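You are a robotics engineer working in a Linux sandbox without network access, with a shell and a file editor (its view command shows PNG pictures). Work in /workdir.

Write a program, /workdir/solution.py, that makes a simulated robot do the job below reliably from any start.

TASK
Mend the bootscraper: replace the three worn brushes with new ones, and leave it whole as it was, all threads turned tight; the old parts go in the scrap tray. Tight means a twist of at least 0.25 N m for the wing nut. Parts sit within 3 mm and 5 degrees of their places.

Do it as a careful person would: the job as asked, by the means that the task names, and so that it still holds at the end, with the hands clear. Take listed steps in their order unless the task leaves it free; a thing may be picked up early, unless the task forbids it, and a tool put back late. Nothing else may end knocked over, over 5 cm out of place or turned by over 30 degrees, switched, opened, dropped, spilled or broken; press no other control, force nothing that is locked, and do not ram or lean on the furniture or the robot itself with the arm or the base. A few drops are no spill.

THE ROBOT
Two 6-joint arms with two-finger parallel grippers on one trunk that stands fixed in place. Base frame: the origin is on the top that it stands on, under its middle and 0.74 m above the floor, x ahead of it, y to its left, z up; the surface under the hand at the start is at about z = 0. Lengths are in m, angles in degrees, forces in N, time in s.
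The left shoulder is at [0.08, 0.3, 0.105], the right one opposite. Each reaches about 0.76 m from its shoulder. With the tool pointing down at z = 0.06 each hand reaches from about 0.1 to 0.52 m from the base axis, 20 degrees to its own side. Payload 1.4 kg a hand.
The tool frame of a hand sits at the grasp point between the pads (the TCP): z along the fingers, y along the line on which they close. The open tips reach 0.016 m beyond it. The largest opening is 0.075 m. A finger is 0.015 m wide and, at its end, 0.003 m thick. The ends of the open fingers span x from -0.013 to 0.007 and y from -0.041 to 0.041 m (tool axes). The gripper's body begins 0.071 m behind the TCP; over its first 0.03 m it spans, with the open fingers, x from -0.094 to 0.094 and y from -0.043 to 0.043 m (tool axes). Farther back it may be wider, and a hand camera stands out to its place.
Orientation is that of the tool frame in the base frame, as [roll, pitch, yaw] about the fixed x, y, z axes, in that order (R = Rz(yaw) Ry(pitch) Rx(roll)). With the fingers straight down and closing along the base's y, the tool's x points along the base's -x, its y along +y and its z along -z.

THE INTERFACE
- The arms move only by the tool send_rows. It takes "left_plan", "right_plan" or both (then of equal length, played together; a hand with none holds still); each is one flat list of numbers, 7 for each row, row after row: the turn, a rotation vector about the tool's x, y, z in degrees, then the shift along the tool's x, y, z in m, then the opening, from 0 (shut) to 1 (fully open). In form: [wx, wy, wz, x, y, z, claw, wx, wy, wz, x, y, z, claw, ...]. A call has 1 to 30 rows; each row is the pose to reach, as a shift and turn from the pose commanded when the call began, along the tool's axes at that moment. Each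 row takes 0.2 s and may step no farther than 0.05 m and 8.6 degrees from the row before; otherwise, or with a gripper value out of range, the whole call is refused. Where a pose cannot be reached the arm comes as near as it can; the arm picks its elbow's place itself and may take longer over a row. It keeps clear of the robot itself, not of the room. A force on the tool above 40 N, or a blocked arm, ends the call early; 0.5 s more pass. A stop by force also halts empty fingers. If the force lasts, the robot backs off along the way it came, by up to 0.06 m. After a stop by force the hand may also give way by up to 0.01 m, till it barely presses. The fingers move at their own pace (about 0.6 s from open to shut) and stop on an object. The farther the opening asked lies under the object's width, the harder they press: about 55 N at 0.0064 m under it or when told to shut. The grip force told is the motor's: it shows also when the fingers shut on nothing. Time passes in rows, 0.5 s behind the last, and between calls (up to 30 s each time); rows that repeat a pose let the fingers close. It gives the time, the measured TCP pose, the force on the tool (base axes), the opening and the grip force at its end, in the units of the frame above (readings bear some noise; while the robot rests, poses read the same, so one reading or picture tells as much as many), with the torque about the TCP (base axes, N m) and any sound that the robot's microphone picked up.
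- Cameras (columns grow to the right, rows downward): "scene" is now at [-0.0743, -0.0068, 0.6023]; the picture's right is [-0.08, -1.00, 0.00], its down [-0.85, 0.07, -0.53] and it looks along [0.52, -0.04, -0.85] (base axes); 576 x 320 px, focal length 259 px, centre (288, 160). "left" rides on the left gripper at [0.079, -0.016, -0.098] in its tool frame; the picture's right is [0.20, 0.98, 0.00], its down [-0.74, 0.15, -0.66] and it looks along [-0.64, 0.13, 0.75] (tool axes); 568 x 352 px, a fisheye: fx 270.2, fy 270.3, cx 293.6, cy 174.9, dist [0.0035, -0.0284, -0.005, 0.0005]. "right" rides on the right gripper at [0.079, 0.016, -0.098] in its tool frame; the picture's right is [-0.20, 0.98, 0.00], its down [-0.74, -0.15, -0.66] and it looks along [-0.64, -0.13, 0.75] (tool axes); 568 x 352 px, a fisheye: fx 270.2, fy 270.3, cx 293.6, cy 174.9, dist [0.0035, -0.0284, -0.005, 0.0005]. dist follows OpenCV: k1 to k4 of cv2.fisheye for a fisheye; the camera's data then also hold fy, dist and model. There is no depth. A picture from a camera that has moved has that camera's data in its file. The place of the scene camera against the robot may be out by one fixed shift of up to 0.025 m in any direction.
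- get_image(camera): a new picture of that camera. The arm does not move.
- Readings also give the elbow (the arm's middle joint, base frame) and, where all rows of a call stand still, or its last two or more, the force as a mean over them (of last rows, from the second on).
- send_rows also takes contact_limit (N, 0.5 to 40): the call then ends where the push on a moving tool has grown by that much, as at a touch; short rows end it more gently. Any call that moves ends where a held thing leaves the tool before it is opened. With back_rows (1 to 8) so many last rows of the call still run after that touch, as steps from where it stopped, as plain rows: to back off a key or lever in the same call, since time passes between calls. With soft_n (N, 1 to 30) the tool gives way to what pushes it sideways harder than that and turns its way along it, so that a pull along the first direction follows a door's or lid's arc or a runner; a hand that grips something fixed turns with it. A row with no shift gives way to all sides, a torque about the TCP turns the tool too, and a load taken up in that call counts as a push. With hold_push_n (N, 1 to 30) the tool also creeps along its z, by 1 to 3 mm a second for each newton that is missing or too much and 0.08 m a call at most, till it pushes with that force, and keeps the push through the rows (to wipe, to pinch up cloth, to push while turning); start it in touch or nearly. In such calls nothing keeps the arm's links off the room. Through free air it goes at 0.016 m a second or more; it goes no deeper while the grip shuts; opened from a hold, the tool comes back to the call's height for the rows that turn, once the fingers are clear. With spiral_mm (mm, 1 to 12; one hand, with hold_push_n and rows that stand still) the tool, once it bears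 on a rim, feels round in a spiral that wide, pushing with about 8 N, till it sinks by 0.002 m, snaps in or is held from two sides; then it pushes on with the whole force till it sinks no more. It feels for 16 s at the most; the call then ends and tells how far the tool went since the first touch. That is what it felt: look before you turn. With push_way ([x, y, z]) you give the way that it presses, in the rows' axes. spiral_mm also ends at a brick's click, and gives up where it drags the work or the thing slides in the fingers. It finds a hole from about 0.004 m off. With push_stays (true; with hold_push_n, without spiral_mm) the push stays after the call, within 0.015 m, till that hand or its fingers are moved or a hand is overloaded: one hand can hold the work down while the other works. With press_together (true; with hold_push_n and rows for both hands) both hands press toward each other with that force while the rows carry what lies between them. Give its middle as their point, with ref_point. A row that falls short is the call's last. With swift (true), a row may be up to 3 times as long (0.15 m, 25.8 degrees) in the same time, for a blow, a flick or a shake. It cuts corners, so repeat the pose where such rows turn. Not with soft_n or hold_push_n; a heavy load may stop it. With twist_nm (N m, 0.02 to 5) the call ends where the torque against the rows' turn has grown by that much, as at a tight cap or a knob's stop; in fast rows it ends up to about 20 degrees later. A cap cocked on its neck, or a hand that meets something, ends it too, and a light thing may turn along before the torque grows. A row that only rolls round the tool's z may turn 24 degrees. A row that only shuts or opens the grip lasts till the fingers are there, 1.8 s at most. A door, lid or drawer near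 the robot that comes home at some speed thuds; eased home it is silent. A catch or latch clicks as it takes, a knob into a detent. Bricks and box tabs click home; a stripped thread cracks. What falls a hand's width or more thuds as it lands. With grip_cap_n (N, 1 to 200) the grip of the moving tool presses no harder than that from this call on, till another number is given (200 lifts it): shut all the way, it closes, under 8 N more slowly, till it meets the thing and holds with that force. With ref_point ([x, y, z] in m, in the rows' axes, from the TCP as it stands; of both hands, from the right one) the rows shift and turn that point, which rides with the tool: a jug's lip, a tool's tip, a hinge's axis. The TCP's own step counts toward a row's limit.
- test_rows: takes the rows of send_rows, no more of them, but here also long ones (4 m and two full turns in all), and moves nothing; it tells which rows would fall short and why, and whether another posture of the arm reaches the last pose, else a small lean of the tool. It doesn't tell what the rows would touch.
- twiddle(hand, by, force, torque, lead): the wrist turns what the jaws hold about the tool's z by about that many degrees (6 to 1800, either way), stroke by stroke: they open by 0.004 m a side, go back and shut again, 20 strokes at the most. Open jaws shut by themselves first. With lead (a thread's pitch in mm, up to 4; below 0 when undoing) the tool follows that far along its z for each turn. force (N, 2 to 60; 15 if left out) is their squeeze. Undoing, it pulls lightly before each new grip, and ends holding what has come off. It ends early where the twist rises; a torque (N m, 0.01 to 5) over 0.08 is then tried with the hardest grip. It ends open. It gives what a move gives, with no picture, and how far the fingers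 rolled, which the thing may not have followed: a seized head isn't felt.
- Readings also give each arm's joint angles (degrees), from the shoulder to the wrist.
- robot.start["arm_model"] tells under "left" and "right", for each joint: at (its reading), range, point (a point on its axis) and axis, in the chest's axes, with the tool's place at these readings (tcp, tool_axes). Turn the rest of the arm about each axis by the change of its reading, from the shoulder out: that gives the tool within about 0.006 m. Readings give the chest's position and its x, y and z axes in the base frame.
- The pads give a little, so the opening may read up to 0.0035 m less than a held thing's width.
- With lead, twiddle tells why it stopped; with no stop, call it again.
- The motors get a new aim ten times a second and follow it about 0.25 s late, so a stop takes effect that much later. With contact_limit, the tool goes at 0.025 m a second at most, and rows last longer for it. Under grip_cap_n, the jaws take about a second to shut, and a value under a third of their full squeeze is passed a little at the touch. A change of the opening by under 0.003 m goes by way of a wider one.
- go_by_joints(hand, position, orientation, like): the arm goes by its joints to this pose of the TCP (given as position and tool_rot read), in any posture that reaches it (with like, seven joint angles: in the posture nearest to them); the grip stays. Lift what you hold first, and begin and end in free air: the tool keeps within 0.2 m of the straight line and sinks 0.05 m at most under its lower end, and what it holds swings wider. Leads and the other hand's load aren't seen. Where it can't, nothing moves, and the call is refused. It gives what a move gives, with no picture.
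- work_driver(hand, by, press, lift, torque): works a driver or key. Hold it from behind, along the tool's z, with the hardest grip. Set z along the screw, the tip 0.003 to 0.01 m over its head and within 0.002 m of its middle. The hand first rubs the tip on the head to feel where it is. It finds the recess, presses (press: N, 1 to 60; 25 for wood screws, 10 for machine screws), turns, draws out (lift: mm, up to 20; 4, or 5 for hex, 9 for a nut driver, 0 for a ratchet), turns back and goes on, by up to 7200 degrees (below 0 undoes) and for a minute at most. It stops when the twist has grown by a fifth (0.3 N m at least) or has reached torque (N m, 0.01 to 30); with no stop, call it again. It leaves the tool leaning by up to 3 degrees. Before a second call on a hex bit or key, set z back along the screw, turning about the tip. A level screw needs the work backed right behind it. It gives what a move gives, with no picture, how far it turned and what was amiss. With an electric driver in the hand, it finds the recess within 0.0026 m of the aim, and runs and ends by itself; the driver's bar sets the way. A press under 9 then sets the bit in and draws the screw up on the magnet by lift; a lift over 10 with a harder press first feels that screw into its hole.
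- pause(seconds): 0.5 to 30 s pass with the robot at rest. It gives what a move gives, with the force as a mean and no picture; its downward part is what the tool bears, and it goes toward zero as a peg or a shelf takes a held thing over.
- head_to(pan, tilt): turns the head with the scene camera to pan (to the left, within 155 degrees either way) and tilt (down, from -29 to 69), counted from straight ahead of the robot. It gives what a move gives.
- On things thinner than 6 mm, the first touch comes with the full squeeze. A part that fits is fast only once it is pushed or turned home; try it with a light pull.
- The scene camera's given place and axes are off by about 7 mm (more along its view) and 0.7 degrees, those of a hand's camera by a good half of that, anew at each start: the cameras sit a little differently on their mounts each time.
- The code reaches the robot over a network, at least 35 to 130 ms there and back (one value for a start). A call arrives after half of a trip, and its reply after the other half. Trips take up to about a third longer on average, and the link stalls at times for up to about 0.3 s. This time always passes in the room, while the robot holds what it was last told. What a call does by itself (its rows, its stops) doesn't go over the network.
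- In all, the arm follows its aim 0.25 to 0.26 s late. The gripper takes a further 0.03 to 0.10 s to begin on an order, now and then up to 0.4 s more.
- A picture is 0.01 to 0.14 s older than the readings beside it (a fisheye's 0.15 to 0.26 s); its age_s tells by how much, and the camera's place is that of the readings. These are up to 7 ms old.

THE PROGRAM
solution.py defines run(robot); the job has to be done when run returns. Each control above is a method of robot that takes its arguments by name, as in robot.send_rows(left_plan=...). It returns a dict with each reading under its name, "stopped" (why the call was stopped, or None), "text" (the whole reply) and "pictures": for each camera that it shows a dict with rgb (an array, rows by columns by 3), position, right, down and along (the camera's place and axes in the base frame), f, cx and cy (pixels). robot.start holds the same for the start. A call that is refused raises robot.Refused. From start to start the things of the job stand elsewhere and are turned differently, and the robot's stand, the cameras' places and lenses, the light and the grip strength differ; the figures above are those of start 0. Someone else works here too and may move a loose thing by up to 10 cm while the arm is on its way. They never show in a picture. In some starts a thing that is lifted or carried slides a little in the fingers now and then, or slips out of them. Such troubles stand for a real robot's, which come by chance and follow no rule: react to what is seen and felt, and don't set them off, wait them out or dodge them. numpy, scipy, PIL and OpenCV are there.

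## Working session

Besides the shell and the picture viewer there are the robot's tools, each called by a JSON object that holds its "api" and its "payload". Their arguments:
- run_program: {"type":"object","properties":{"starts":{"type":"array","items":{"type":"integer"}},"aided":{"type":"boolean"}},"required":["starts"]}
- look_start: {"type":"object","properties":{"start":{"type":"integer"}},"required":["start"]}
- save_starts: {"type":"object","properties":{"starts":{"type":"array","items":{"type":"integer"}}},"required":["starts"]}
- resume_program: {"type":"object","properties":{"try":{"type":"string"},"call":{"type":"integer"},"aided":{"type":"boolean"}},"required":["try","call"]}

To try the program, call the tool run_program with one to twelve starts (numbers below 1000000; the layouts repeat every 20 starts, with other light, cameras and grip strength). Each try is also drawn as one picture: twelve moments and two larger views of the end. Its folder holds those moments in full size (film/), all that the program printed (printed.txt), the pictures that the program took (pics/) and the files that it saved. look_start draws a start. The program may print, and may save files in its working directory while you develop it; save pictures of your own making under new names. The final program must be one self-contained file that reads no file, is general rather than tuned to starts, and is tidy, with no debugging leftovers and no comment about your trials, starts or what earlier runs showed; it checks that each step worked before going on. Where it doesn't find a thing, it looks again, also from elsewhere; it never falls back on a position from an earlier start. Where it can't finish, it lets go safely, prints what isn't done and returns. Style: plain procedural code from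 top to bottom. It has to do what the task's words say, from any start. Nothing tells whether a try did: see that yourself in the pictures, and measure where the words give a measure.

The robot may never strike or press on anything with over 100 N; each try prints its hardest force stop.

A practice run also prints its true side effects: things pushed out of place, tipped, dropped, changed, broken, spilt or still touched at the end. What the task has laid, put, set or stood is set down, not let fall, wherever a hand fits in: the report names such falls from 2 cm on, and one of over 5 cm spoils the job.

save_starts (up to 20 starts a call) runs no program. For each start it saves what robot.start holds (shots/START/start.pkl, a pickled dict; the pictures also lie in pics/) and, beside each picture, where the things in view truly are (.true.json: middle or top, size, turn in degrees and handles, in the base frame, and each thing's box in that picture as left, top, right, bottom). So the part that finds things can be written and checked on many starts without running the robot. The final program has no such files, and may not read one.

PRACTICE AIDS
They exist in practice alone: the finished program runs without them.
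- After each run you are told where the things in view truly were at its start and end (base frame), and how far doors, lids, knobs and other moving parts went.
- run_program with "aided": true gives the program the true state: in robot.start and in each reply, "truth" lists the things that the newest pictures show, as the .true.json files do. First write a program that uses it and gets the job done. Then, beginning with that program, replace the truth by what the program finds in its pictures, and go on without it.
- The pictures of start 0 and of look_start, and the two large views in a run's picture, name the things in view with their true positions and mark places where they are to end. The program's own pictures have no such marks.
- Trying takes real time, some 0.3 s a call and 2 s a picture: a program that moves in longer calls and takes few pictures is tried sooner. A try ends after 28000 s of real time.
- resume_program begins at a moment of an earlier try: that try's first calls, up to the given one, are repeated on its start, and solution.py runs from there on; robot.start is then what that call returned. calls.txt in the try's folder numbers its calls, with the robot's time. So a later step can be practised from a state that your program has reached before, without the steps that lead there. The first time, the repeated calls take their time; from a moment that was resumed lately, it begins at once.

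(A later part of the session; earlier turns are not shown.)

```bash
cd /workdir/dev; cat g_handle.py h_job.py x4.py z_debug.py
```

```text
# ---------------------------------------------------------------- picking up and setting down

def frame(host):
    return place(host) if host else np.eye(4)


def nearer_arm(T):
    return min(S["arms"].values(), key=lambda arm: reach(arm, T))


def ways_round(thing, seat):
    return [seat @ turn(z=yaw) for yaw in range(0, 360, thing["period"])]


def grip_pose(kind, x, yaw, lean):
    """The tool's pose on a part, with the ends of the pads at the part's gripping height."""
    pads = shift(y=kind["middle"]) @ turn(z=yaw) @ down(x, 0, kind["height"] + 0.00006 * lean, 0, lean)
    return pads @ shift(0.001, 0, -0.011)


def fits(arm, thing, T, host, room=0.003):
    """Whether the open hand has room at T, and can draw the thing straight out of its seat from there."""
    rises = (0, thing["entry"] + 0.008) if host == "base" else (0,)
    return (all(margin > 2 and abs(q[5]) < 103 for q, margin in (joints_for(arm, shift(z=rise) @ T) for rise in rises))
            and clearance([T], hand_points(thing["opening"]))[0] > room)


def choose_grip(name, host, seats):
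    """A hand, its pose on the thing and its sideways tilt; if there is one, such that it also reaches a seat."""
    thing, T, choices = S["things"][name], place(name), []
    ends = [T] + [frame(host) @ seat for seat in seats[:1]]
    arms = [arm for arm in S["arms"].values() if arm is nearer_arm(T) or abs(bearing(arm, T)) < 73 and reach(arm, T) < 0.6]
    arms.sort(key=lambda arm: max(reach(arm, end) for end in ends))
    grips = [grip_pose(thing, x, yaw, lean) for lean in thing["leans"] for x in thing["offsets"] for yaw in (0, 180)]
    for tilt in (0,) if thing["host"] else (0, 5, -5, 10, -10):
        for G, arm in ((G, arm) for G in grips for arm in arms):
            if fits(arm, thing, T @ tilted(G, tilt), thing["host"]):
                choices.append((arm, G, tilt))
                if not seats or G[2, 2] < -0.92 + 0.06 * (thing["period"] == 360) and any(fits(arm, thing, frame(host) @ seat @ G, host) for seat in seats):
                    return choices[-1]
        if choices:
            return choices[0]
    raise Missing("no hand can take hold of the %s" % name)


def tilted(G, tilt):
    return shift(z=0.0004 * abs(tilt)) @ G @ turn(x=tilt)


def take_hold(arm, name, G):
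    """Note that the hand holds this thing. The pads square it up; the rest is as it was measured."""
    thing = S["things"][name]
    off = unnudge(inv(place(name) @ G) @ tool(arm)) * [1, 0, 1, 0, 1, 0]
    thing.update(host=arm["name"], seat=inv(G @ nudge(off)))
    arm["load"] = thing


def pick_up(arm, name, G, tilt):
    thing = S["things"][name]
    host, (back, up), grasp = thing["host"], thing["look"], tilted(G, tilt)
    make_way(arm)
    for share, higher in (1, 0), (1, 0.02), (0.5, 0.02), (0, 0.02), (0, 0.05):
        view = place(name) @ shift(0 if host else -share * back * np.sign(G[0, 0]), 0, up + higher) @ grasp
        if reach(arm, view) > 0.165 and clearance([view], hand_points(thing["opening"]))[0] > 0.012:
            break
    travel(arm, view, thing["opening"])
    find(arm, host or name)
    go(arm, shift(z=min(up, 0.045)) @ place(name) @ grasp)
    go(arm, place(name) @ grasp, step=0.015)
    if apart(tool(arm), place(name) @ grasp)[0] > 0.005:
        raise Trouble("the fingers did not get down beside the %s" % name)
    grip(arm, 0)
    if not holds(arm, thing):
        raise Trouble("the fingers did not close on the %s" % name)
    take_hold(arm, name, G)
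    note_truth(name)  #D
    lift(arm, thing["entry"] if host == "base" else 0)
    if doorway(arm, tool(arm)) is not None:
        go(arm, doorway(arm, tool(arm)))
    note_truth(name)  #D


def doorway(arm, T):
    """If the load is hemmed in above T, as between the studs: the pose a step nearer where it is free."""
    nearer = T @ shift(y=-0.04 * np.sign(T[0, 1]))
    room = clearance([shift(z=0.02) @ P for P in (T, nearer)], bulk(arm, arm["gap"]))
    return nearer if room[0] < 0.01 < room[1] else None


def lift(arm, entry):
    above = shift(z=entry + 0.015) @ tool(arm)
    go(arm, above, step=0.012)
    if tool(arm)[2, 3] < above[2, 3] - 0.01:
        raise Trouble("the %s does not come up" % arm["load"]["name"])


def free_spots(kind, arms, reserved=()):
    """Poses on the table with room for a thing, best first: off to one hand's side, or handy for both."""
    spots = [shift(x, y) @ turn(z=yaw) for x in np.arange(0.02, 0.45, 0.02) for y in np.arange(-0.6, 0.61, 0.02)
             if all(0.165 < reach(arm, shift(x, y)) < 0.42 for arm in arms) for yaw in (0, 45, 90, 135)]
    room = clearance(spots, cloud(kind["boxes"], 0.025), reserved)
    cost = -4 * np.minimum(room, 0.05)
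    for k, T in enumerate(spots):
        far = max(reach(arm, T) for arm in arms)
        cost[k] += far + abs(T[0, 0]) / 20 - min(T[0, 3], 0.16) if len(arms) > 1 else 0.4 * abs(far - 0.24) + 0.5 * max(0.2 - abs(T[1, 3]), 0)
    return [spots[k] for k in np.argsort(cost) if room[k] > 0.022]


def parking(arm, relay):
    """Where to put the held thing for now. Room is kept for handing brushes over and for the side brushes."""
    thing, both, reserved = arm["load"], list(S["arms"].values()), []
    if not relay:
        reserved = [(T, [box((-0.1, 0.1), (-0.032, 0.032), (0, 0.04), DARK)]) for T in free_spots(NEW_BRUSH, both)[:1]]
        for name in hosted("base") if thing["boxes"] is NUT["boxes"] else []:
            if name.endswith("side brush"):
                reserved += [(T, SIDE_BRUSH["boxes"]) for T in free_spots(SIDE_BRUSH, [nearer_arm(place(name))], reserved)[:1]]
    for arms, kept, room in (both if relay else [arm], reserved, 0.02), (both if relay else [arm], [], 0.008), ([arm], [], 0.003):
        for T in free_spots(thing, arms, kept)[:80]:
            for way in T, T @ turn(z=180):
                if fits(arm, thing, way @ inv(thing["seat"]), None, room):
                    return way
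    raise Missing("there is no room on the table for the %s" % thing["name"])


FEEL = [(0, 0)] + [(r * np.cos(a), r * np.sin(a)) for r, n in ((0.0015, 6), (0.003, 8)) for a in rad(np.arange(n) * 360 / n)]


def see_load(pic):
    """Measure where the held thing sits in the fingers."""
    arm = pic["arm"]
    thing, prior = arm["load"], inv(mount(arm)) @ arm["load"]["seat"]
    sd = np.r_[0.002, 0.0005, 0.002, 0.01, 0.04, 0.01]
    T, after, share = fit(pic, prior, np.diag(sd ** 2), shape_of(pic, thing["name"]))
    change = unnudge(inv(prior) @ T)
    log("  load %.2f" % share, (1000 * change[:3]).round(1), np.degrees(change[3:]).round(1), "sd", (1000 * np.sqrt(np.diag(after))[:3]).round(1))  #D


def set_down(arm, host, seat):
    """Lower the held thing onto the table or into its seat, feeling for the way in, and let go."""
    thing = arm["load"]
    entry = thing["entry"] if host == "base" else 0.0
    above = shift(z=0.045 if host == "tray" else entry + 0.018) @ frame(host) @ seat @ inv(thing["seat"])
    door = doorway(arm, above)
    travel(arm, above if door is None else door)
    if host:
        pic = find(arm, host)
        if thing["marks"]:
            see_load(pic)
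    goal = frame(host) @ seat @ inv(thing["seat"])
    if door is not None:
        go(arm, shift(z=entry + 0.018) @ goal, step=0.012)
    for dx, dy in FEEL if entry else []:
        go(arm, shift(dx, dy, entry + 0.004) @ goal, step=0.008)
        note_truth(thing["name"])  #D
        go(arm, shift(dx, dy, entry - 0.005) @ goal, step=0.005, press=2)
        note_truth(thing["name"])  #D
        log("  sunk %.1f" % (1000 * (goal[2, 3] + entry - tool(arm)[2, 3])))  #D
        if tool(arm)[2, 3] < goal[2, 3] + entry - 0.003:
            break
        go(arm, shift(dx, dy, entry + 0.012) @ goal)
    go(arm, goal, step=0.01, press=4)
    note_truth(thing["name"])  #D
    log("  short %.1f" % (1000 * (tool(arm)[2, 3] - goal[2, 3])))  #D
    if tool(arm)[2, 3] > goal[2, 3] + 0.004:
        lift(arm, entry)
        raise Trouble("the %s did not go down into its place" % thing["name"])
    let_go(arm)
    if host:
        thing.update(host=host, seat=seat)
    note_truth(thing["name"])  #D
    go(arm, shift(z=0.045) @ tool(arm))
    photo(arm)  #D


def let_go(arm):
    thing, arm["load"] = arm["load"], None
    T = place(thing["name"])
    put(thing["name"], shift(*T[:2, 3]) @ turn(z=heading(T)), 0.003, 3)
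    go(arm, tool(arm))
    grip(arm, thing["opening"])


def bring(name, host=None, seats=()):
    """Carry a part to one of these seats, or to a free spot; by way of the table if no hand reaches both ends."""
    thing = S["things"][name]
    seats = [way for seat in seats for way in ways_round(thing, seat)]
    for _ in range(12):
        try:
            if thing["host"] not in SIDE:
                pick_up(*choose_grip_logged(name, host, seats))
            arm = S["arms"][thing["host"]]
            for seat in seats:
                if fits(arm, thing, frame(host) @ seat @ inv(thing["seat"]), host):
                    return set_down(arm, host, seat)
            set_down(arm, None, parking(arm, bool(seats)))
            if not seats:
                return None
        except Trouble as trouble:
            recover(trouble)
    raise Missing("the %s could not be brought to its place" % name)


def choose_grip_logged(name, host, seats):
    arm, G, tilt = choose_grip(name, host, seats)
    log("GRIP", name, arm["name"], G[:3, 3].round(3), "lean %.0f" % np.degrees(np.arccos(-G[2, 2])), tilt)  #D
    return arm, name, G, tilt


def recover(trouble):
    """Free an empty hand that is down among the things."""
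    print("Trying again:", trouble)
    log("TROUBLE", trouble)  #D
    for arm in S["arms"].values():
        if not arm["load"] and not arm["home"]:
            grip(arm, max(arm["gap"] + 0.01, 0.052))
            go(arm, shift(z=np.clip(0.1 - tool(arm)[2, 3], 0.025, 0.06)) @ tool(arm))


# ---------------------------------------------------------------- the wing nuts

NUT_GRIP = grip_pose(NUT, 0, 0, 10)


def nut_at(side, height, yaw):
    """The pose of a nut this far up its stud, with its wings along yaw."""
    return shift(*(place("base") @ NUT_SEATS[side])[:3, 3] + [0, 0, height]) @ turn(z=yaw)


def roll(arm, side, height, start, end, lead=0.0, step=16, opening=None, **options):
    """Turn the hand round the stud from one yaw to another, rising by lead for each turn."""
    yaws = np.linspace(start, end, int(abs(end - start) / step) + 2)[1:]
    return follow(arm, [nut_at(side, height + lead * (yaw - start) / 360, yaw) @ NUT_GRIP for yaw in yaws],
                  opening, swift=step > 8, **options)


def grip_nut(side, height):
    """Take a nut on its stud by the hub, with the nearer hand. Returns the arm and the yaw of the wings."""
    arm = nearer_arm(nut_at(side, 0, 0))
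    out = bearing(arm, nut_at(side, 0, 0))
    make_way(arm)
    for attempt in range(9):
        yaw = out + wrap(heading(place(side + " wing nut")) + 60 * attempt - out, 180)
        try:
            for aside in (-np.sign(yaw - out) * 70, 0) if attempt == 0 else (0,):
                travel(arm, nut_at(side, height + 0.03, yaw + aside) @ NUT_GRIP, OPEN)
                find(arm, "base")
            go(arm, nut_at(side, height, yaw) @ NUT_GRIP, step=0.01)
            grip(arm, 0)
            if holds(arm, NUT):
                return arm, yaw
            raise Trouble("the fingers did not close on the hub of the %s wing nut" % side)
        except Trouble as trouble:
            recover(trouble)
    raise Missing("the %s wing nut cannot be gripped" % side)


def regrip(arm, side, height, start, end, look):
    """Open, turn back by half a turn and close on the hub again."""
    grip(arm, OPEN)
    roll(arm, side, height, start, end)
    if look:
        doubt("base", 0.001, 0.3)
        see(photo(arm), "base")
        go(arm, nut_at(side, height, end) @ NUT_GRIP)
    grip(arm, 0)
    return holds(arm, NUT)


def unscrew(side):
    """Undo a nut by half turns under a light pull, till it comes up in the fingers."""
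    name, height = side + " wing nut", 0.0
    arm, yaw = grip_nut(side, height)
    out = bearing(arm, nut_at(side, 0, 0))
    for stroke in range(24):
        before = tool(arm)[2, 3]
        roll(arm, side, height, yaw, out + 90, PITCH, 16 if stroke else 8, press=-4 if stroke else 0)
        height = min(height + PITCH * (out + 90 - yaw) / 360, THREAD)
        S["things"][name]["seat"] = inv(place("base")) @ nut_at(side, height, out + 90)
        note_truth(name)  #D
        log("  rose %.1f h %.1f" % (1000 * (tool(arm)[2, 3] - before), 1000 * height))  #D
        if tool(arm)[2, 3] > before + 0.0035:
            S["things"][name].update(host=arm["name"], seat=inv(NUT_GRIP))
            arm["load"] = S["things"][name]
            return lift(arm, NUT["entry"])
        yaw = out - 90
        if not regrip(arm, side, height, out + 90, yaw, stroke % 3 == 0):
            recover(Trouble("the fingers missed the hub of the " + name))
            arm, yaw = grip_nut(side, height)
    raise Missing("the %s does not come off" % name)


def tighten(side):
    """Run a nut down by half turns under a light push, till the twist stops the hand."""
    name, height = side + " wing nut", THREAD
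    arm, yaw = grip_nut(side, height)
    out = bearing(arm, nut_at(side, 0, 0))
    for stroke in range(24):
        stopped = roll(arm, side, height, yaw, out - 90, PITCH, 16 if height > 1.2 * PITCH else 5, press=2, twist_nm=0.3)
        height = max(height + PITCH * (out - 90 - yaw) / 360, 0)
        S["things"][name]["seat"] = inv(place("base")) @ nut_at(side, height, heading(tool(arm) @ turn(y=180)))
        note_truth(name)  #D
        if stopped:
            after_tight(arm, side)  #D
            grip(arm, OPEN)
            return go(arm, shift(z=0.03) @ tool(arm))
        yaw = out + 90
        if not regrip(arm, side, height, out - 90, yaw, stroke % 3 == 0):
            recover(Trouble("the fingers missed the hub of the " + name))
            arm, yaw = grip_nut(side, height)
    raise Missing("the %s does not get tight" % name)


# ---------------------------------------------------------------- the job

def run(robot):
    begin(robot)
    try:
        survey()
        for side in "right", "left":
            unscrew(side)
            bring(side + " wing nut")
            bring(side + " side brush")
        for k, seat in enumerate(TRAY_SEATS):
            bring("worn brush %d" % (k + 1), "tray", [seat])
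        for seat in SOLE_SEATS[::-1]:
            loose = [name for name in hosted(None) if name.startswith("new brush")]
            bring(min(loose, key=lambda name: norm(place(name)[:2, 3])), "base", [seat])
        for side in "left", "right":
            bring(side + " side brush", "base", [SIDE_SEATS[side]])
            stud = place("base") @ NUT_SEATS[side]
            out = bearing(nearer_arm(stud), stud)
            bring(side + " wing nut", "base", [inv(place("base")) @ nut_at(side, THREAD, out + 20)])
            tighten(side)
    except (Trouble, Missing) as why:
        print("Not done:", why)
        log("NOT DONE", why)  #D
    for arm in S["arms"].values():
        go_home(arm)
MAX_TROUBLES=6; MAX_TIME=950
full_run=run
def mode(): return {-1.5:'nut',8.3:'side'}.get(S['robot'].start['head pan, tilt'][0])
def after_tight(arm,side):
    log('TEXT',DBG['reply']['text'][:1500].replace('\n',' | '))
    if mode()!='nut': return
    out=bearing(arm,nut_at(side,0,0)); yaw=heading(tool(arm)@turn(y=180))
    grip(arm,OPEN); note_truth(side+' wing nut')
    if wrap(yaw-out)<-70: roll(arm,side,0,yaw,yaw+180); yaw+=180
    grip(arm,0)
    for k in range(22):
        if wrap(yaw-out)<-108: break
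        send(arm,[arm['aim']+[0,0,0,0,0,-1.5*arm['axes'][5][2]*(1 if k<10 else 3)]]*2); yaw=heading(tool(arm)@turn(y=180)); note_truth(side+' wing nut')
def pecks(name,seat,entry):
    pick_up(*choose_grip_logged(name,'base',ways_round(S['things'][name],seat))); thing=S['things'][name]; arm=S['arms'][thing['host']]
    seat=[w for w in ways_round(thing,seat) if fits(arm,thing,place('base')@w@inv(thing['seat']),'base')][0]
    travel(arm,shift(z=entry+.018)@place('base')@seat@inv(thing['seat'])); pic=find(arm,'base'); goal=place('base')@seat@inv(thing['seat'])
    for d in [(x,0) for x in(-4,-3,-2,-1,0,1,2,3,4)]+[(0,y) for y in(-4,-3,-2,-1,1,2,3,4)]:
        dx,dy=np.array(d)/1000
        go(arm,shift(dx,dy,entry+.004)@goal,step=.008); e=1000*(tool(arm)-goal)[:2,3]
        go(arm,shift(dx,dy,entry-.005)@goal,step=.005,press=2); note_truth(name)
        log('PECK',d,e.round(1),(1000*(tool(arm)-goal)[:2,3]).round(1),'sunk %.1f'%(1000*(goal[2,3]+entry-tool(arm)[2,3])))
        go(arm,shift(dx,dy,entry+.012)@goal)
def run(robot):
    S['robot']=robot
    if not mode(): return full_run(robot)
    begin(robot); survey(); arm=S['arms']['right']
    log('TEST',robot.test_rows(right_plan=[0,0,0,0,0,0,1.])['text'])
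    travel(arm,down(.25,-.3,.13)); r=DBG['reply']
    rep=update(robot.go_by_joints(hand='right',position=list(r['right_position']),orientation=list(r['right_tool_rot']),like=list(r['right_joint angles'])))
    log('GBJ',rep['text'].replace('\n',' | ')); arm['aim'],arm['sent']=arm['q'],arm['read']; go(arm,down(.27,-.28,.13)); go(arm,down(.25,-.3,.13))
    unscrew('right'); bring('right wing nut'); seat=inv(place('base'))@nut_at('right',THREAD,bearing(arm,nut_at('right',0,0))+20)
    if mode()=='nut':
        pecks('right wing nut',seat,NUT['entry'])
    else:
        bring('right side brush'); pecks('right side brush',SIDE_SEATS['right'],SIDE_BRUSH['entry']); bring('right side brush','base',[SIDE_SEATS['right']])
    bring('right wing nut','base',[seat]); tighten('right'); go_home(arm)

import pickle, sys, time, base64, zlib, copy, traceback
DBG = dict(lines=[], pics=[], moves=[], fits=[], checks=[], calls=0, step=0, depth=0)
np.set_printoptions(suppress=True, linewidth=200)
def log(*a):
    DBG["lines"].append(" ".join(str(x) for x in a))
    if a[0] == "TROUBLE":
        DBG["troubles"] = DBG.get("troubles", 0) + 1
        if DBG["troubles"] > globals().get("MAX_TROUBLES", 99): raise KeyboardInterrupt
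def note_fit(pic, T, points, good):
    DBG["fits"].append((pic.get("n"), pixels(pic, apply(T, points)).astype(np.float32), good))
def state():
    return pickle.dumps({k: v for k, v in S.items() if k != "robot"})
def note_photo(pic):
    pic["n"] = len(DBG["pics"])
    raw = {k: v for k, v in pic.items() if k not in ("img", "maps", "hidden", "rgb", "arm")}
    DBG["pics"].append(dict(pic=raw, png=cv2.imencode(".png", pic["rgb"])[1], hidden=np.packbits(pic["hidden"]), arm=pic["arm"] and pic["arm"]["name"], S=zlib.compress(state()), truth=DBG.get("truth")))
    log("PHOTO", pic["n"], pic["arm"]["name"] if pic["arm"] else "scene")
def note_move(arm, reply, options):
    DBG["moves"].append(dict(name=arm["name"], sent=arm["sent"], read=arm["read"], q=arm["q"], qs=arm["aim"], F=arm["force"], M=arm["moment"], opt=options, stop=reply["stopped"], truth=reply.get("truth"), tool=tool(arm), t=reply["time_s"], load=arm["load"] and arm["load"]["name"]))
    T = tool(arm)
    std = ("stopped", "text", "time_s", "chest", "head pan", "truth", "pictures", "left_", "right_", "left joints allow", "right joints allow")
    odd = {k: v for k, v in reply.items() if not k.startswith(std)}
    log("t%.0f" % reply["time_s"], "c%d" % DBG["calls"], arm["name"][0], (T[:3, 3] * 1000).round(1), "yaw %.1f" % heading(T @ turn(y=180)), "z", np.degrees(T[:2, 2]).round(1), "lag", (arm["q"] - arm["aim"]).round(1),
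        "F", arm["force"], "Mz", arm["moment"][2], "gap %.1f" % (1000 * arm["gap"]), reply[arm["name"] + "_gripper_force"], options or "", (reply["stopped"] or "")[:200], odd or "")
def note_truth(name):
    if not DBG.get("truth"): return
    key = {"new": "green", "wor": "worn"}.get(name[:3], "wing" if "nut" in name else "black")
    T = place(name); c = apply(T, {"green": (0, 0, .019), "worn": (0, 0, .019), "wing": (0, 0, .011), "black": (0, -.016, .032)}[key])
    ts = [t for t in DBG["truth"] if t["name"].startswith(key)]; b = [t for t in DBG["truth"] if t["name"].startswith("boots")]
    if not ts: return log("      TRUE none")
    t = min(ts, key=lambda t: norm(c - t["centre"]))
    log("      TRUE", name, (1000 * np.array(t["centre"])).round(), t["yaw"], t["tilt"], "est-true", (1000 * (c - t["centre"])).round(1), "%.1f" % wrap(heading(T) - t["yaw"], 180),
        *(["base", b[0]["centre"][:2], b[0]["yaw"], "est-true", (1000 * (place("base")[:2, 3] - b[0]["centre"][:2])).round(1)] if b else []))
class Counted:
    def __init__(self, robot): self._r = robot; self.start = robot.start; self.Refused = robot.Refused
    def __getattr__(self, key):
        def call(**kw):
            reply = getattr(self._r, key)(**kw); DBG["calls"] += 1
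            DBG["truth"] = reply.get("truth") or DBG.get("truth"); DBG["reply"] = {k: v for k, v in reply.items() if k != "pictures"}
            if reply["time_s"] > globals().get("MAX_TIME", 9999) if "time_s" in reply else 0: raise KeyboardInterrupt
            return reply
        return call
def dump():
    open("log.txt", "w").write("\n".join(DBG["lines"]) + "\n")
    DBG["S"] = state()
    pickle.dump(DBG, open("log.pkl", "wb"))
def stepped(f):
    def g(*a, **k):
        if DBG["depth"]: return f(*a, **k)
        DBG["step"] += 1
        if RESUME and DBG["step"] < RESUME[0]: return
        if DBG["step"] > globals().get("LAST_STEP", 99): raise KeyboardInterrupt
        DBG["checks"].append((DBG["step"], DBG["calls"], zlib.compress(state()), f.__name__))
        log("STEP", DBG["step"], "call", DBG["calls"], f.__name__, a[:2], "cpu %.0f" % time.process_time()); DBG["depth"] = 1
        try: return f(*a, **k)
        finally: DBG["depth"] = 0
    return g
RESUME = globals().get("RESUME")
for _n in STEPS if "STEPS" in globals() else ("survey", "unscrew", "bring", "tighten"): globals()[_n] = stepped(globals()[_n])
_begin = begin
def begin(robot):
    if RESUME:
        S.update(pickle.loads(zlib.decompress(base64.b64decode(RESUME[2]))), robot=robot); DBG["calls"] = RESUME[1]
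    else: _begin(robot)
_run = run
def run(robot):
    DBG["truth"] = robot.start.get("truth")
    try:
        _run(Counted(robot))
    except KeyboardInterrupt: pass
    except Exception:
        log(traceback.format_exc()); raise
    finally:
        dump()
```

{"api": "run_program", "payload": {"starts": [0,2,3,5,17], "aided": true}}

```text
start 0: the program ran to its end; ended at 340 s after 199 calls; force stops 0; side effects: bb side0 is still touched; picture: runs/007_start0/film.png
truly, at the start (base frame, m): green sole brush middle [0.144, 0.125, 0.019], turned -178.0 degrees; green sole brush middle [0.315, 0.211, 0.019], turned -88.0 degrees; green sole brush middle [0.505, 0.229, 0.019], turned 151.0 degrees; black side brush middle [0.385, -0.022, 0.054], turned 90.0 degrees; black side brush middle [0.385, -0.193, 0.054], turned -90.0 degrees; wing nut middle [0.385, -0.006, 0.097], turned -90.0 degrees; wing nut middle [0.385, -0.209, 0.097], turned -90.0 degrees; worn brush middle [0.323, -0.108, 0.027], turned -90.0 degrees; worn brush middle [0.385, -0.108, 0.027], turned -90.0 degrees; worn brush middle [0.447, -0.108, 0.027], turned -90.0 degrees; scrap top [0.395, -0.408, 0.004], turned -90.0 degrees; scrap tray middle [0.395, -0.408, 0.018], turned -90.0 degrees; bootscraper base middle [0.385, -0.108, 0.05], turned -90.0 degrees; leaflet middle [0.639, -0.107, 0.133], turned -90.0 degrees
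truly, at the end (base frame, m): green sole brush middle [0.144, 0.125, 0.019], turned -178.0 degrees; green sole brush middle [0.315, 0.211, 0.019], turned -88.0 degrees; green sole brush middle [0.505, 0.229, 0.019], turned 151.0 degrees; black side brush middle [0.145, -0.08, 0.043], turned 136.0 degrees; black side brush middle [0.105, -0.515, 0.032], turned -90.0 degrees; wing nut middle [0.218, -0.404, 0.011], turned 78.0 degrees; wing nut middle [0.192, -0.203, 0.011], turned 70.0 degrees; worn brush middle [0.323, -0.108, 0.027], turned -90.0 degrees; worn brush middle [0.385, -0.108, 0.027], turned -90.0 degrees; worn brush middle [0.447, -0.108, 0.027], turned -90.0 degrees; bootscraper base middle [0.385, -0.108, 0.05], turned -90.0 degrees; scrap tray middle [0.395, -0.408, 0.018], turned -90.0 degrees
Trying again: the left side brush did not go down into its place
Trying again: the left side brush did not go down into its place
Trying again: the left side brush did not go down into its place
Trying again: the left side brush did not go down into its place
Trying again: the left side brush did not go down into its place
Trying again: the left side brush did not go down into its place
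Trying again: the left side brush did not go down into its place

start 2: the program ran to its end; ended at 187 s after 119 calls; force stops 0; side effects: bb worn1 is still touched; picture: runs/007_start2/film.png
truly, at the start (base frame, m): green sole brush middle [0.251, 0.257, 0.019], turned -167.0 degrees; green sole brush middle [0.418, 0.327, 0.019], turned -93.0 degrees; green sole brush middle [0.485, 0.283, 0.019], turned -89.0 degrees; black side brush middle [0.385, 0.078, 0.054], turned 90.0 degrees; black side brush middle [0.385, -0.093, 0.054], turned -90.0 degrees; wing nut middle [0.385, 0.094, 0.097], turned -90.0 degrees; wing nut middle [0.385, -0.109, 0.097], turned -90.0 degrees; worn brush middle [0.323, -0.008, 0.027], turned -90.0 degrees; worn brush middle [0.385, -0.008, 0.027], turned -90.0 degrees; worn brush middle [0.447, -0.008, 0.027], turned -90.0 degrees; scrap top [0.395, -0.308, 0.004], turned -90.0 degrees; scrap tray middle [0.395, -0.308, 0.018], turned -90.0 degrees; bootscraper base middle [0.385, -0.008, 0.05], turned -90.0 degrees; leaflet middle [0.631, -0.003, 0.133], turned -93.0 degrees
truly, at the end (base frame, m): green sole brush middle [0.251, 0.257, 0.019], turned -167.0 degrees; green sole brush middle [0.418, 0.327, 0.019], turned -93.0 degrees; green sole brush middle [0.485, 0.283, 0.019], turned -89.0 degrees; black side brush middle [0.385, 0.078, 0.054], turned 90.0 degrees; black side brush middle [0.385, -0.093, 0.054], turned -89.0 degrees; wing nut middle [0.385, 0.094, 0.097], turned -90.0 degrees; wing nut middle [0.03, -0.473, 0.011], turned -22.0 degrees; worn brush middle [0.323, -0.008, 0.027], turned -90.0 degrees; worn brush middle [0.385, -0.008, 0.027], turned -90.0 degrees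; worn brush middle [0.447, -0.008, 0.027], turned -90.0 degrees; scrap top [0.395, -0.308, 0.004], turned -90.0 degrees; bootscraper base middle [0.385, -0.008, 0.05], turned -90.0 degrees; scrap tray middle [0.395, -0.308, 0.018], turned -90.0 degrees; leaflet middle [0.631, -0.003, 0.133], turned -93.0 degrees
Trying again: the base was not at its place
Trying again: the fingers did not close on the hub of the right wing nut
Trying again: the fingers did not close on the hub of the right wing nut
Trying again: the fingers did not get down beside the right side brush
Trying again: the fingers did not get down beside the right side brush
Trying again: the fingers did not get down beside the right side brush
Trying again: the fingers did not get down beside the right side brush

start 3: the program ran to its end; ended at 185 s after 110 calls; force stops 0; side effects: bb side1 is still touched; picture: runs/007_start3/film.png
truly, at the start (base frame, m): green sole brush middle [0.134, 0.447, 0.019], turned 106.0 degrees; green sole brush middle [0.359, 0.46, 0.019], turned -93.0 degrees; green sole brush middle [0.516, 0.563, 0.019], turned 129.0 degrees; black side brush middle [0.385, 0.278, 0.054], turned 90.0 degrees; black side brush middle [0.385, 0.107, 0.054], turned -90.0 degrees; wing nut middle [0.385, 0.294, 0.097], turned -90.0 degrees; wing nut middle [0.385, 0.091, 0.097], turned -90.0 degrees; worn brush middle [0.323, 0.192, 0.027], turned -90.0 degrees; worn brush middle [0.385, 0.192, 0.027], turned -90.0 degrees; worn brush middle [0.447, 0.192, 0.027], turned -90.0 degrees; scrap top [0.395, -0.108, 0.004], turned -90.0 degrees; bootscraper base middle [0.385, 0.192, 0.05], turned -90.0 degrees; scrap tray middle [0.395, -0.108, 0.018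], turned -90.0 degrees; leaflet middle [0.639, 0.189, 0.133], turned -92.0 degrees; drinks bottle middle [0.38, -0.598, 0.077], turned -90.0 degrees; kit caddy middle [0.28, -0.642, 0.023], turned -90.0 degrees
truly, at the end (base frame, m): green sole brush middle [0.134, 0.447, 0.019], turned 106.0 degrees; green sole brush middle [0.359, 0.46, 0.019], turned -93.0 degrees; green sole brush middle [0.516, 0.563, 0.019], turned 129.0 degrees; black side brush middle [0.385, 0.278, 0.054], turned 90.0 degrees; black side brush middle [0.227, 0.479, 0.047], turned 0.0 degrees; wing nut middle [0.385, 0.294, 0.097], turned -90.0 degrees; wing nut middle [0.195, 0.209, 0.011], turned 38.0 degrees; worn brush middle [0.323, 0.193, 0.027], turned -90.0 degrees; worn brush middle [0.385, 0.192, 0.027], turned -90.0 degrees; worn brush middle [0.447, 0.192, 0.027], turned -90.0 degrees; scrap top [0.395, -0.108, 0.004], turned -90.0 degrees; scrap tray middle [0.395, -0.108, 0.018], turned -90.0 degrees; table tennis ball middle [0.115, -0.588, 0.028], turned 90.0 degrees; bootscraper base middle [0.385, 0.192, 0.05], turned -90.0 degrees; drinks bottle middle [0.38, -0.598, 0.077], turned -90.0 degrees; kit caddy middle [0.28, -0.642, 0.023], turned -90.0 degrees
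Trying again: the right side brush did not go down into its place
Trying again: the right side brush did not go down into its place
Trying again: the right side brush did not go down into its place
Trying again: the right side brush did not go down into its place
Trying again: the right side brush did not go down into its place
Trying again: the right side brush did not go down into its place
Trying again: the right side brush did not go down into its place

start 5: the program ran to its end; ended at 383 s after 247 calls; force stops 0; side effects: none; picture: runs/007_start5/film.png
truly, at the start (base frame, m): green sole brush middle [0.157, 0.119, 0.019], turned -67.0 degrees; green sole brush middle [0.284, 0.233, 0.019], turned -85.0 degrees; green sole brush middle [0.467, 0.264, 0.019], turned -173.0 degrees; black side brush middle [0.335, 0.028, 0.054], turned 90.0 degrees; black side brush middle [0.335, -0.143, 0.054], turned -90.0 degrees; wing nut middle [0.335, 0.044, 0.097], turned -90.0 degrees; wing nut middle [0.335, -0.159, 0.097], turned -90.0 degrees; worn brush middle [0.273, -0.058, 0.027], turned -90.0 degrees; worn brush middle [0.335, -0.058, 0.027], turned -90.0 degrees; worn brush middle [0.397, -0.058, 0.027], turned -90.0 degrees; scrap top [0.345, -0.358, 0.004], turned -90.0 degrees; scrap tray middle [0.345, -0.358, 0.018], turned -90.0 degrees; bootscraper base middle [0.335, -0.058, 0.05], turned -90.0 degrees; leaflet middle [0.584, -0.049, 0.133], turned -93.0 degrees
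truly, at the end (base frame, m): green sole brush middle [0.157, 0.119, 0.019], turned -67.0 degrees; green sole brush middle [0.284, 0.233, 0.019], turned -85.0 degrees; green sole brush middle [0.467, 0.264, 0.019], turned -173.0 degrees; black side brush middle [0.335, 0.028, 0.054], turned 90.0 degrees; black side brush middle [0.334, -0.143, 0.054], turned -90.0 degrees; wing nut middle [0.335, 0.044, 0.097], turned -90.0 degrees; wing nut middle [0.335, -0.16, 0.097], turned 153.0 degrees; worn brush middle [0.273, -0.057, 0.027], turned -90.0 degrees; worn brush middle [0.335, -0.058, 0.027], turned -90.0 degrees; worn brush middle [0.397, -0.058, 0.027], turned -90.0 degrees; scrap top [0.345, -0.358, 0.004], turned -90.0 degrees; scrap tray middle [0.345, -0.358, 0.018], turned -90.0 degrees; table tennis ball middle [0.065, -0.838, 0.028], turned 90.0 degrees; bootscraper base middle [0.335, -0.058, 0.05], turned -90.0 degrees; drinks bottle middle [0.33, -0.848, 0.077], turned -90.0 degrees

start 17: the program ran to its end; ended at 319 s after 193 calls; force stops 0; side effects: bb side1 is still touched; picture: runs/007_start17/film.png
truly, at the start (base frame, m): green sole brush middle [0.164, 0.212, 0.019], turned 80.0 degrees; green sole brush middle [0.382, 0.364, 0.019], turned 83.0 degrees; green sole brush middle [0.55, 0.295, 0.019], turned 132.0 degrees; black side brush middle [0.335, 0.028, 0.054], turned 90.0 degrees; black side brush middle [0.335, -0.143, 0.054], turned -90.0 degrees; wing nut middle [0.335, 0.044, 0.097], turned -90.0 degrees; wing nut middle [0.335, -0.159, 0.097], turned -90.0 degrees; worn brush middle [0.273, -0.058, 0.027], turned -90.0 degrees; worn brush middle [0.335, -0.058, 0.027], turned -90.0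 degrees; worn brush middle [0.397, -0.058, 0.027], turned -90.0 degrees; scrap top [0.345, -0.358, 0.004], turned -90.0 degrees; scrap tray middle [0.345, -0.358, 0.018], turned -90.0 degrees; bootscraper base middle [0.335, -0.058, 0.05], turned -90.0 degrees; leaflet middle [0.589, -0.057, 0.133], turned -90.0 degrees
truly, at the end (base frame, m): green sole brush middle [0.164, 0.212, 0.019], turned 80.0 degrees; green sole brush middle [0.382, 0.364, 0.019], turned 83.0 degrees; green sole brush middle [0.55, 0.295, 0.019], turned 132.0 degrees; black side brush middle [0.335, 0.028, 0.054], turned 90.0 degrees; black side brush middle [0.188, -0.44, 0.137], turned -136.0 degrees; wing nut middle [0.335, 0.044, 0.097], turned -90.0 degrees; worn brush middle [0.273, -0.058, 0.027], turned -90.0 degrees; worn brush middle [0.335, -0.058, 0.027], turned -90.0 degrees; worn brush middle [0.397, -0.058, 0.027], turned -90.0 degrees; scrap top [0.345, -0.358, 0.004], turned -90.0 degrees; scrap tray middle [0.345, -0.358, 0.018], turned -90.0 degrees; bootscraper base middle [0.335, -0.058, 0.05], turned -90.0 degrees; table tennis ball middle [0.065, -0.838, 0.028], turned 90.0 degrees; drinks bottle middle [0.33, -0.848, 0.077], turned -90.0 degrees
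Trying again: the base was not at its place
Trying again: the base was not at its place
Trying again: the base was not at its place
Trying again: the base was not at its place
Trying again: the base was not at its place
Trying again: the base was not at its place
Trying again: the base was not at its place
```

```bash
cd /workdir/runs; ls; grep -n -E "STEP|GRIP|TROUBLE|TRUE|PECK|sunk|short|load|ENDS|GBJ|TEXT|TEST" 007_start0/log.txt | cut -c1-230 | head -90
```

```text
002_start2
003_start2
003_start4
003_start5
004_start5
005_start0
005_start5
006_start0
006_start2
006_start5
007_start0
007_start17
007_start2
007_start3
007_start5
1:STEP 1 call 0 survey () cpu 1
4:ENDS {'left': np.float64(0.48000000000000004), 'right': np.float64(-0.6400000000000002)}
38:STEP 2 call 13 unscrew ('right',) cpu 7
52:      TRUE right wing nut [ 385. -210.   97.] -77.0 0 est-true [ 3.3 -6.   0. ] 1.3 base [0.385, -0.108] -90.0 est-true [ 3.3 -6.5]
62:      TRUE right wing nut [ 385. -210.   98.] 103.0 0 est-true [ 1.9 -6.5 -0.3] 1.3 base [0.385, -0.108] -90.0 est-true [ 2.4 -7. ]
68:      TRUE right wing nut [ 385. -210.   98.] -78.0 0 est-true [ 1.9 -6.5  0.3] 2.3 base [0.385, -0.108] -90.0 est-true [ 2.4 -7. ]
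74:      TRUE right wing nut [ 385. -210.   99.] 101.0 0 est-true [ 1.9 -6.5 -0.1] 3.3 base [0.385, -0.108] -90.0 est-true [ 2.4 -7. ]
84:      TRUE right wing nut [ 385. -210.  100.] -80.0 0 est-true [ 2.3 -6.8 -0.5] 4.3 base [0.385, -0.108] -90.0 est-true [ 2.6 -7.3]
90:      TRUE right wing nut [ 385. -210.  100.] 99.0 0 est-true [ 2.3 -6.8  0.2] 5.3 base [0.385, -0.108] -90.0 est-true [ 2.6 -7.3]
96:      TRUE right wing nut [ 385. -210.  101.] -83.0 0 est-true [ 2.3 -6.8 -0.2] 7.3 base [0.385, -0.108] -90.0 est-true [ 2.6 -7.3]
106:      TRUE right wing nut [ 385. -210.  102.] 96.0 0 est-true [ 2.  -6.9 -0.6] 8.3 base [0.385, -0.108] -90.0 est-true [ 2.2 -7.4]
112:      TRUE right wing nut [ 385. -210.  102.] -86.0 0 est-true [ 2.  -6.9  0. ] 10.3 base [0.385, -0.108] -90.0 est-true [ 2.2 -7.4]
118:      TRUE right wing nut [ 385. -210.  103.] 92.0 0 est-true [ 2.  -6.9 -0.3] 12.3 base [0.385, -0.108] -90.0 est-true [ 2.2 -7.4]
128:      TRUE right wing nut [ 385. -210.  103.] -91.0 0 est-true [ 1.5 -7.2  0.3] 15.3 base [0.385, -0.108] -90.0 est-true [ 1.9 -7.7]
134:      TRUE right wing nut [ 385. -210.  104.] 86.0 0 est-true [ 1.5 -7.2 -0.1] 18.3 base [0.385, -0.108] -90.0 est-true [ 1.9 -7.7]
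140:      TRUE right wing nut [ 385. -210.  105.] -95.0 0 est-true [ 1.5 -7.2 -0.5] 19.3 base [0.385, -0.108] -90.0 est-true [ 1.9 -7.7]
150:      TRUE right wing nut [ 388. -212.  112.] 84.0 2 est-true [-1. -5. -7.] 20.3 base [0.385, -0.108] -90.0 est-true [ 2.6 -7.5]
153:STEP 3 call 83 bring ('right wing nut',) cpu 9
157:      TRUE right wing nut [ 192. -202.   11.] 70.0 1 est-true [ 3.3 -1.9  2. ] 19.9 base [0.385, -0.108] -90.0 est-true [ 2.6 -7.5]
158:  short 2.0
161:      TRUE right wing nut [ 192. -203.   11.] 70.0 0 est-true [ 3.1 -1.   0. ] 19.9 base [0.385, -0.108] -90.0 est-true [ 2.6 -7.5]
164:STEP 4 call 89 bring ('right side brush',) cpu 10
165:GRIP right side brush right [ 0.004 -0.016  0.046] lean 15 0
174:      TRUE right side brush [ 386. -194.   54.] -90.0 0 est-true [ 1.6 -6.2  0. ] 89.4 base [0.385, -0.108] -90.0 est-true [ 3.6 -6.6]
176:      TRUE right side brush [ 385. -194.  144.] -90.0 0 est-true [ 2.5 -6.6  0.4] 89.3 base [0.385, -0.108] -90.0 est-true [ 3.6 -6.6]
180:      TRUE right side brush [ 105. -516.   33.] -90.0 1 est-true [-6.3 -2.9  2.6] 89.9
181:  short 3.6
184:      TRUE right side brush [ 105. -515.   32.] -90.0 0 est-true [-6.5 -3.6  0. ] 89.9
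187:STEP 5 call 101 unscrew ('left',) cpu 12
201:      TRUE left wing nut [385.  -6.  97.] -49.0 0 est-true [ 4.4 -5.6  0.1] 0.2 base [0.385, -0.108] -90.0 est-true [ 3.5 -5.1]
211:      TRUE left wing nut [385.  -6.  98.] 130.0 0 est-true [ 4.5 -6.3 -0.2] 1.2 base [0.385, -0.108] -90.0 est-true [ 3.4 -5.8]
217:      TRUE left wing nut [385.  -6.  99.] -50.0 0 est-true [ 4.5 -6.3 -0.6] 1.2 base [0.385, -0.108] -90.0 est-true [ 3.4 -5.8]
223:      TRUE left wing nut [385.  -6.  99.] 129.0 0 est-true [ 4.5 -6.3  0. ] 2.2 base [0.385, -0.108] -90.0 est-true [ 3.4 -5.8]
233:      TRUE left wing nut [385.  -6. 100.] -53.0 0 est-true [ 5.3 -6.3 -0.4] 4.2 base [0.385, -0.108] -90.0 est-true [ 3.6 -5.8]
239:      TRUE left wing nut [385.  -6. 100.] 127.0 0 est-true [ 5.3 -6.3  0.3] 4.2 base [0.385, -0.108] -90.0 est-true [ 3.6 -5.8]
245:      TRUE left wing nut [385.  -6. 101.] -54.0 0 est-true [ 5.3 -6.3 -0.1] 5.2 base [0.385, -0.108] -90.0 est-true [ 3.6 -5.8]
255:      TRUE left wing nut [385.  -6. 102.] 125.0 0 est-true [ 4.7 -6.5 -0.5] 6.2 base [0.385, -0.108] -90.0 est-true [ 3.6 -6. ]
261:      TRUE left wing nut [385.  -6. 102.] -56.0 0 est-true [ 4.7 -6.5  0.1] 7.2 base [0.385, -0.108] -90.0 est-true [ 3.6 -6. ]
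267:      TRUE left wing nut [385.  -6. 103.] 123.0 0 est-true [ 4.7 -6.5 -0.2] 8.2 base [0.385, -0.108] -90.0 est-true [ 3.6 -6. ]
277:      TRUE left wing nut [385.  -6. 103.] -58.0 0 est-true [ 5.4 -6.7  0.4] 9.2 base [0.385, -0.108] -90.0 est-true [ 3.4 -6.1]
283:      TRUE left wing nut [385.  -6. 104.] 120.0 0 est-true [ 5.4 -6.7  0. ] 11.2 base [0.385, -0.108] -90.0 est-true [ 3.4 -6.1]
289:      TRUE left wing nut [387.  -6. 110.] -61.0 2 est-true [ 3.4 -6.7 -5.4] 12.2 base [0.385, -0.108] -90.0 est-true [ 3.4 -6.1]
292:STEP 6 call 165 bring ('left wing nut',) cpu 14
297:      TRUE left wing nut [ 218. -405.   11.] 78.0 3 est-true [ -3.8 -10.1   1.1] 12.3 base [0.385, -0.108] -90.0 est-true [ 3.4 -6.1]
298:  short 1.2
301:      TRUE left wing nut [ 218. -404.   11.] 78.0 0 est-true [ -4.1 -10.9  -0. ] 12.3 base [0.385, -0.108] -90.0 est-true [ 3.4 -6.1]
304:STEP 7 call 172 bring ('left side brush',) cpu 15
305:GRIP left side brush right [-0.004 -0.016  0.046] lean 15 0
314:      TRUE left side brush [385. -22.  54.] 89.0 0 est-true [ 5.2 -3.4  0. ] 90.0 base [0.385, -0.108] -90.0 est-true [ 3.5 -5.4]
316:      TRUE left side brush [385. -21. 146.] 89.0 0 est-true [ 5.8 -4.3  0.4] 90.0 base [0.385, -0.108] -90.0 est-true [ 3.5 -5.4]
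320:      TRUE left side brush [145. -77.  33.] 135.0 1 est-true [4.2 2.8 4.4] 89.9 base [0.385, -0.108] -90.0 est-true [ 3.5 -5.4]
321:  short 5.4
323:TROUBLE the left side brush did not go down into its place
327:      TRUE left side brush [146. -78.  33.] 135.0 1 est-true [4.  3.  4.2] 90.0 base [0.385, -0.108] -90.0 est-true [ 3.5 -5.4]
328:  short 5.2
330:TROUBLE the left side brush did not go down into its place
334:      TRUE left side brush [146. -78.  33.] 135.0 1 est-true [3.4 3.4 3.9] -90.0 base [0.385, -0.108] -90.0 est-true [ 3.5 -5.4]
335:  short 4.9
337:TROUBLE the left side brush did not go down into its place
341:      TRUE left side brush [145. -80.  33.] 135.0 1 est-true [3.6 3.5 4.1] 89.9 base [0.385, -0.108] -90.0 est-true [ 3.5 -5.4]
342:  short 5.2
344:TROUBLE the left side brush did not go down into its place
348:      TRUE left side brush [146. -79.  32.] 135.0 1 est-true [3.2 3.2 4.8] -90.0 base [0.385, -0.108] -90.0 est-true [ 3.5 -5.4]
349:  short 4.9
351:TROUBLE the left side brush did not go down into its place
355:      TRUE left side brush [146. -78.  32.] 135.0 1 est-true [3.7 3.5 4.7] 89.9 base [0.385, -0.108] -90.0 est-true [ 3.5 -5.4]
356:  short 4.8
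358:TROUBLE the left side brush did not go down into its place
362:      TRUE left side brush [146. -78.  32.] 136.0 0 est-true [4.  2.9 4. ] 89.0 base [0.385, -0.108] -90.0 est-true [ 3.5 -5.4]
363:  short 4.0
365:TROUBLE the left side brush did not go down into its place
```

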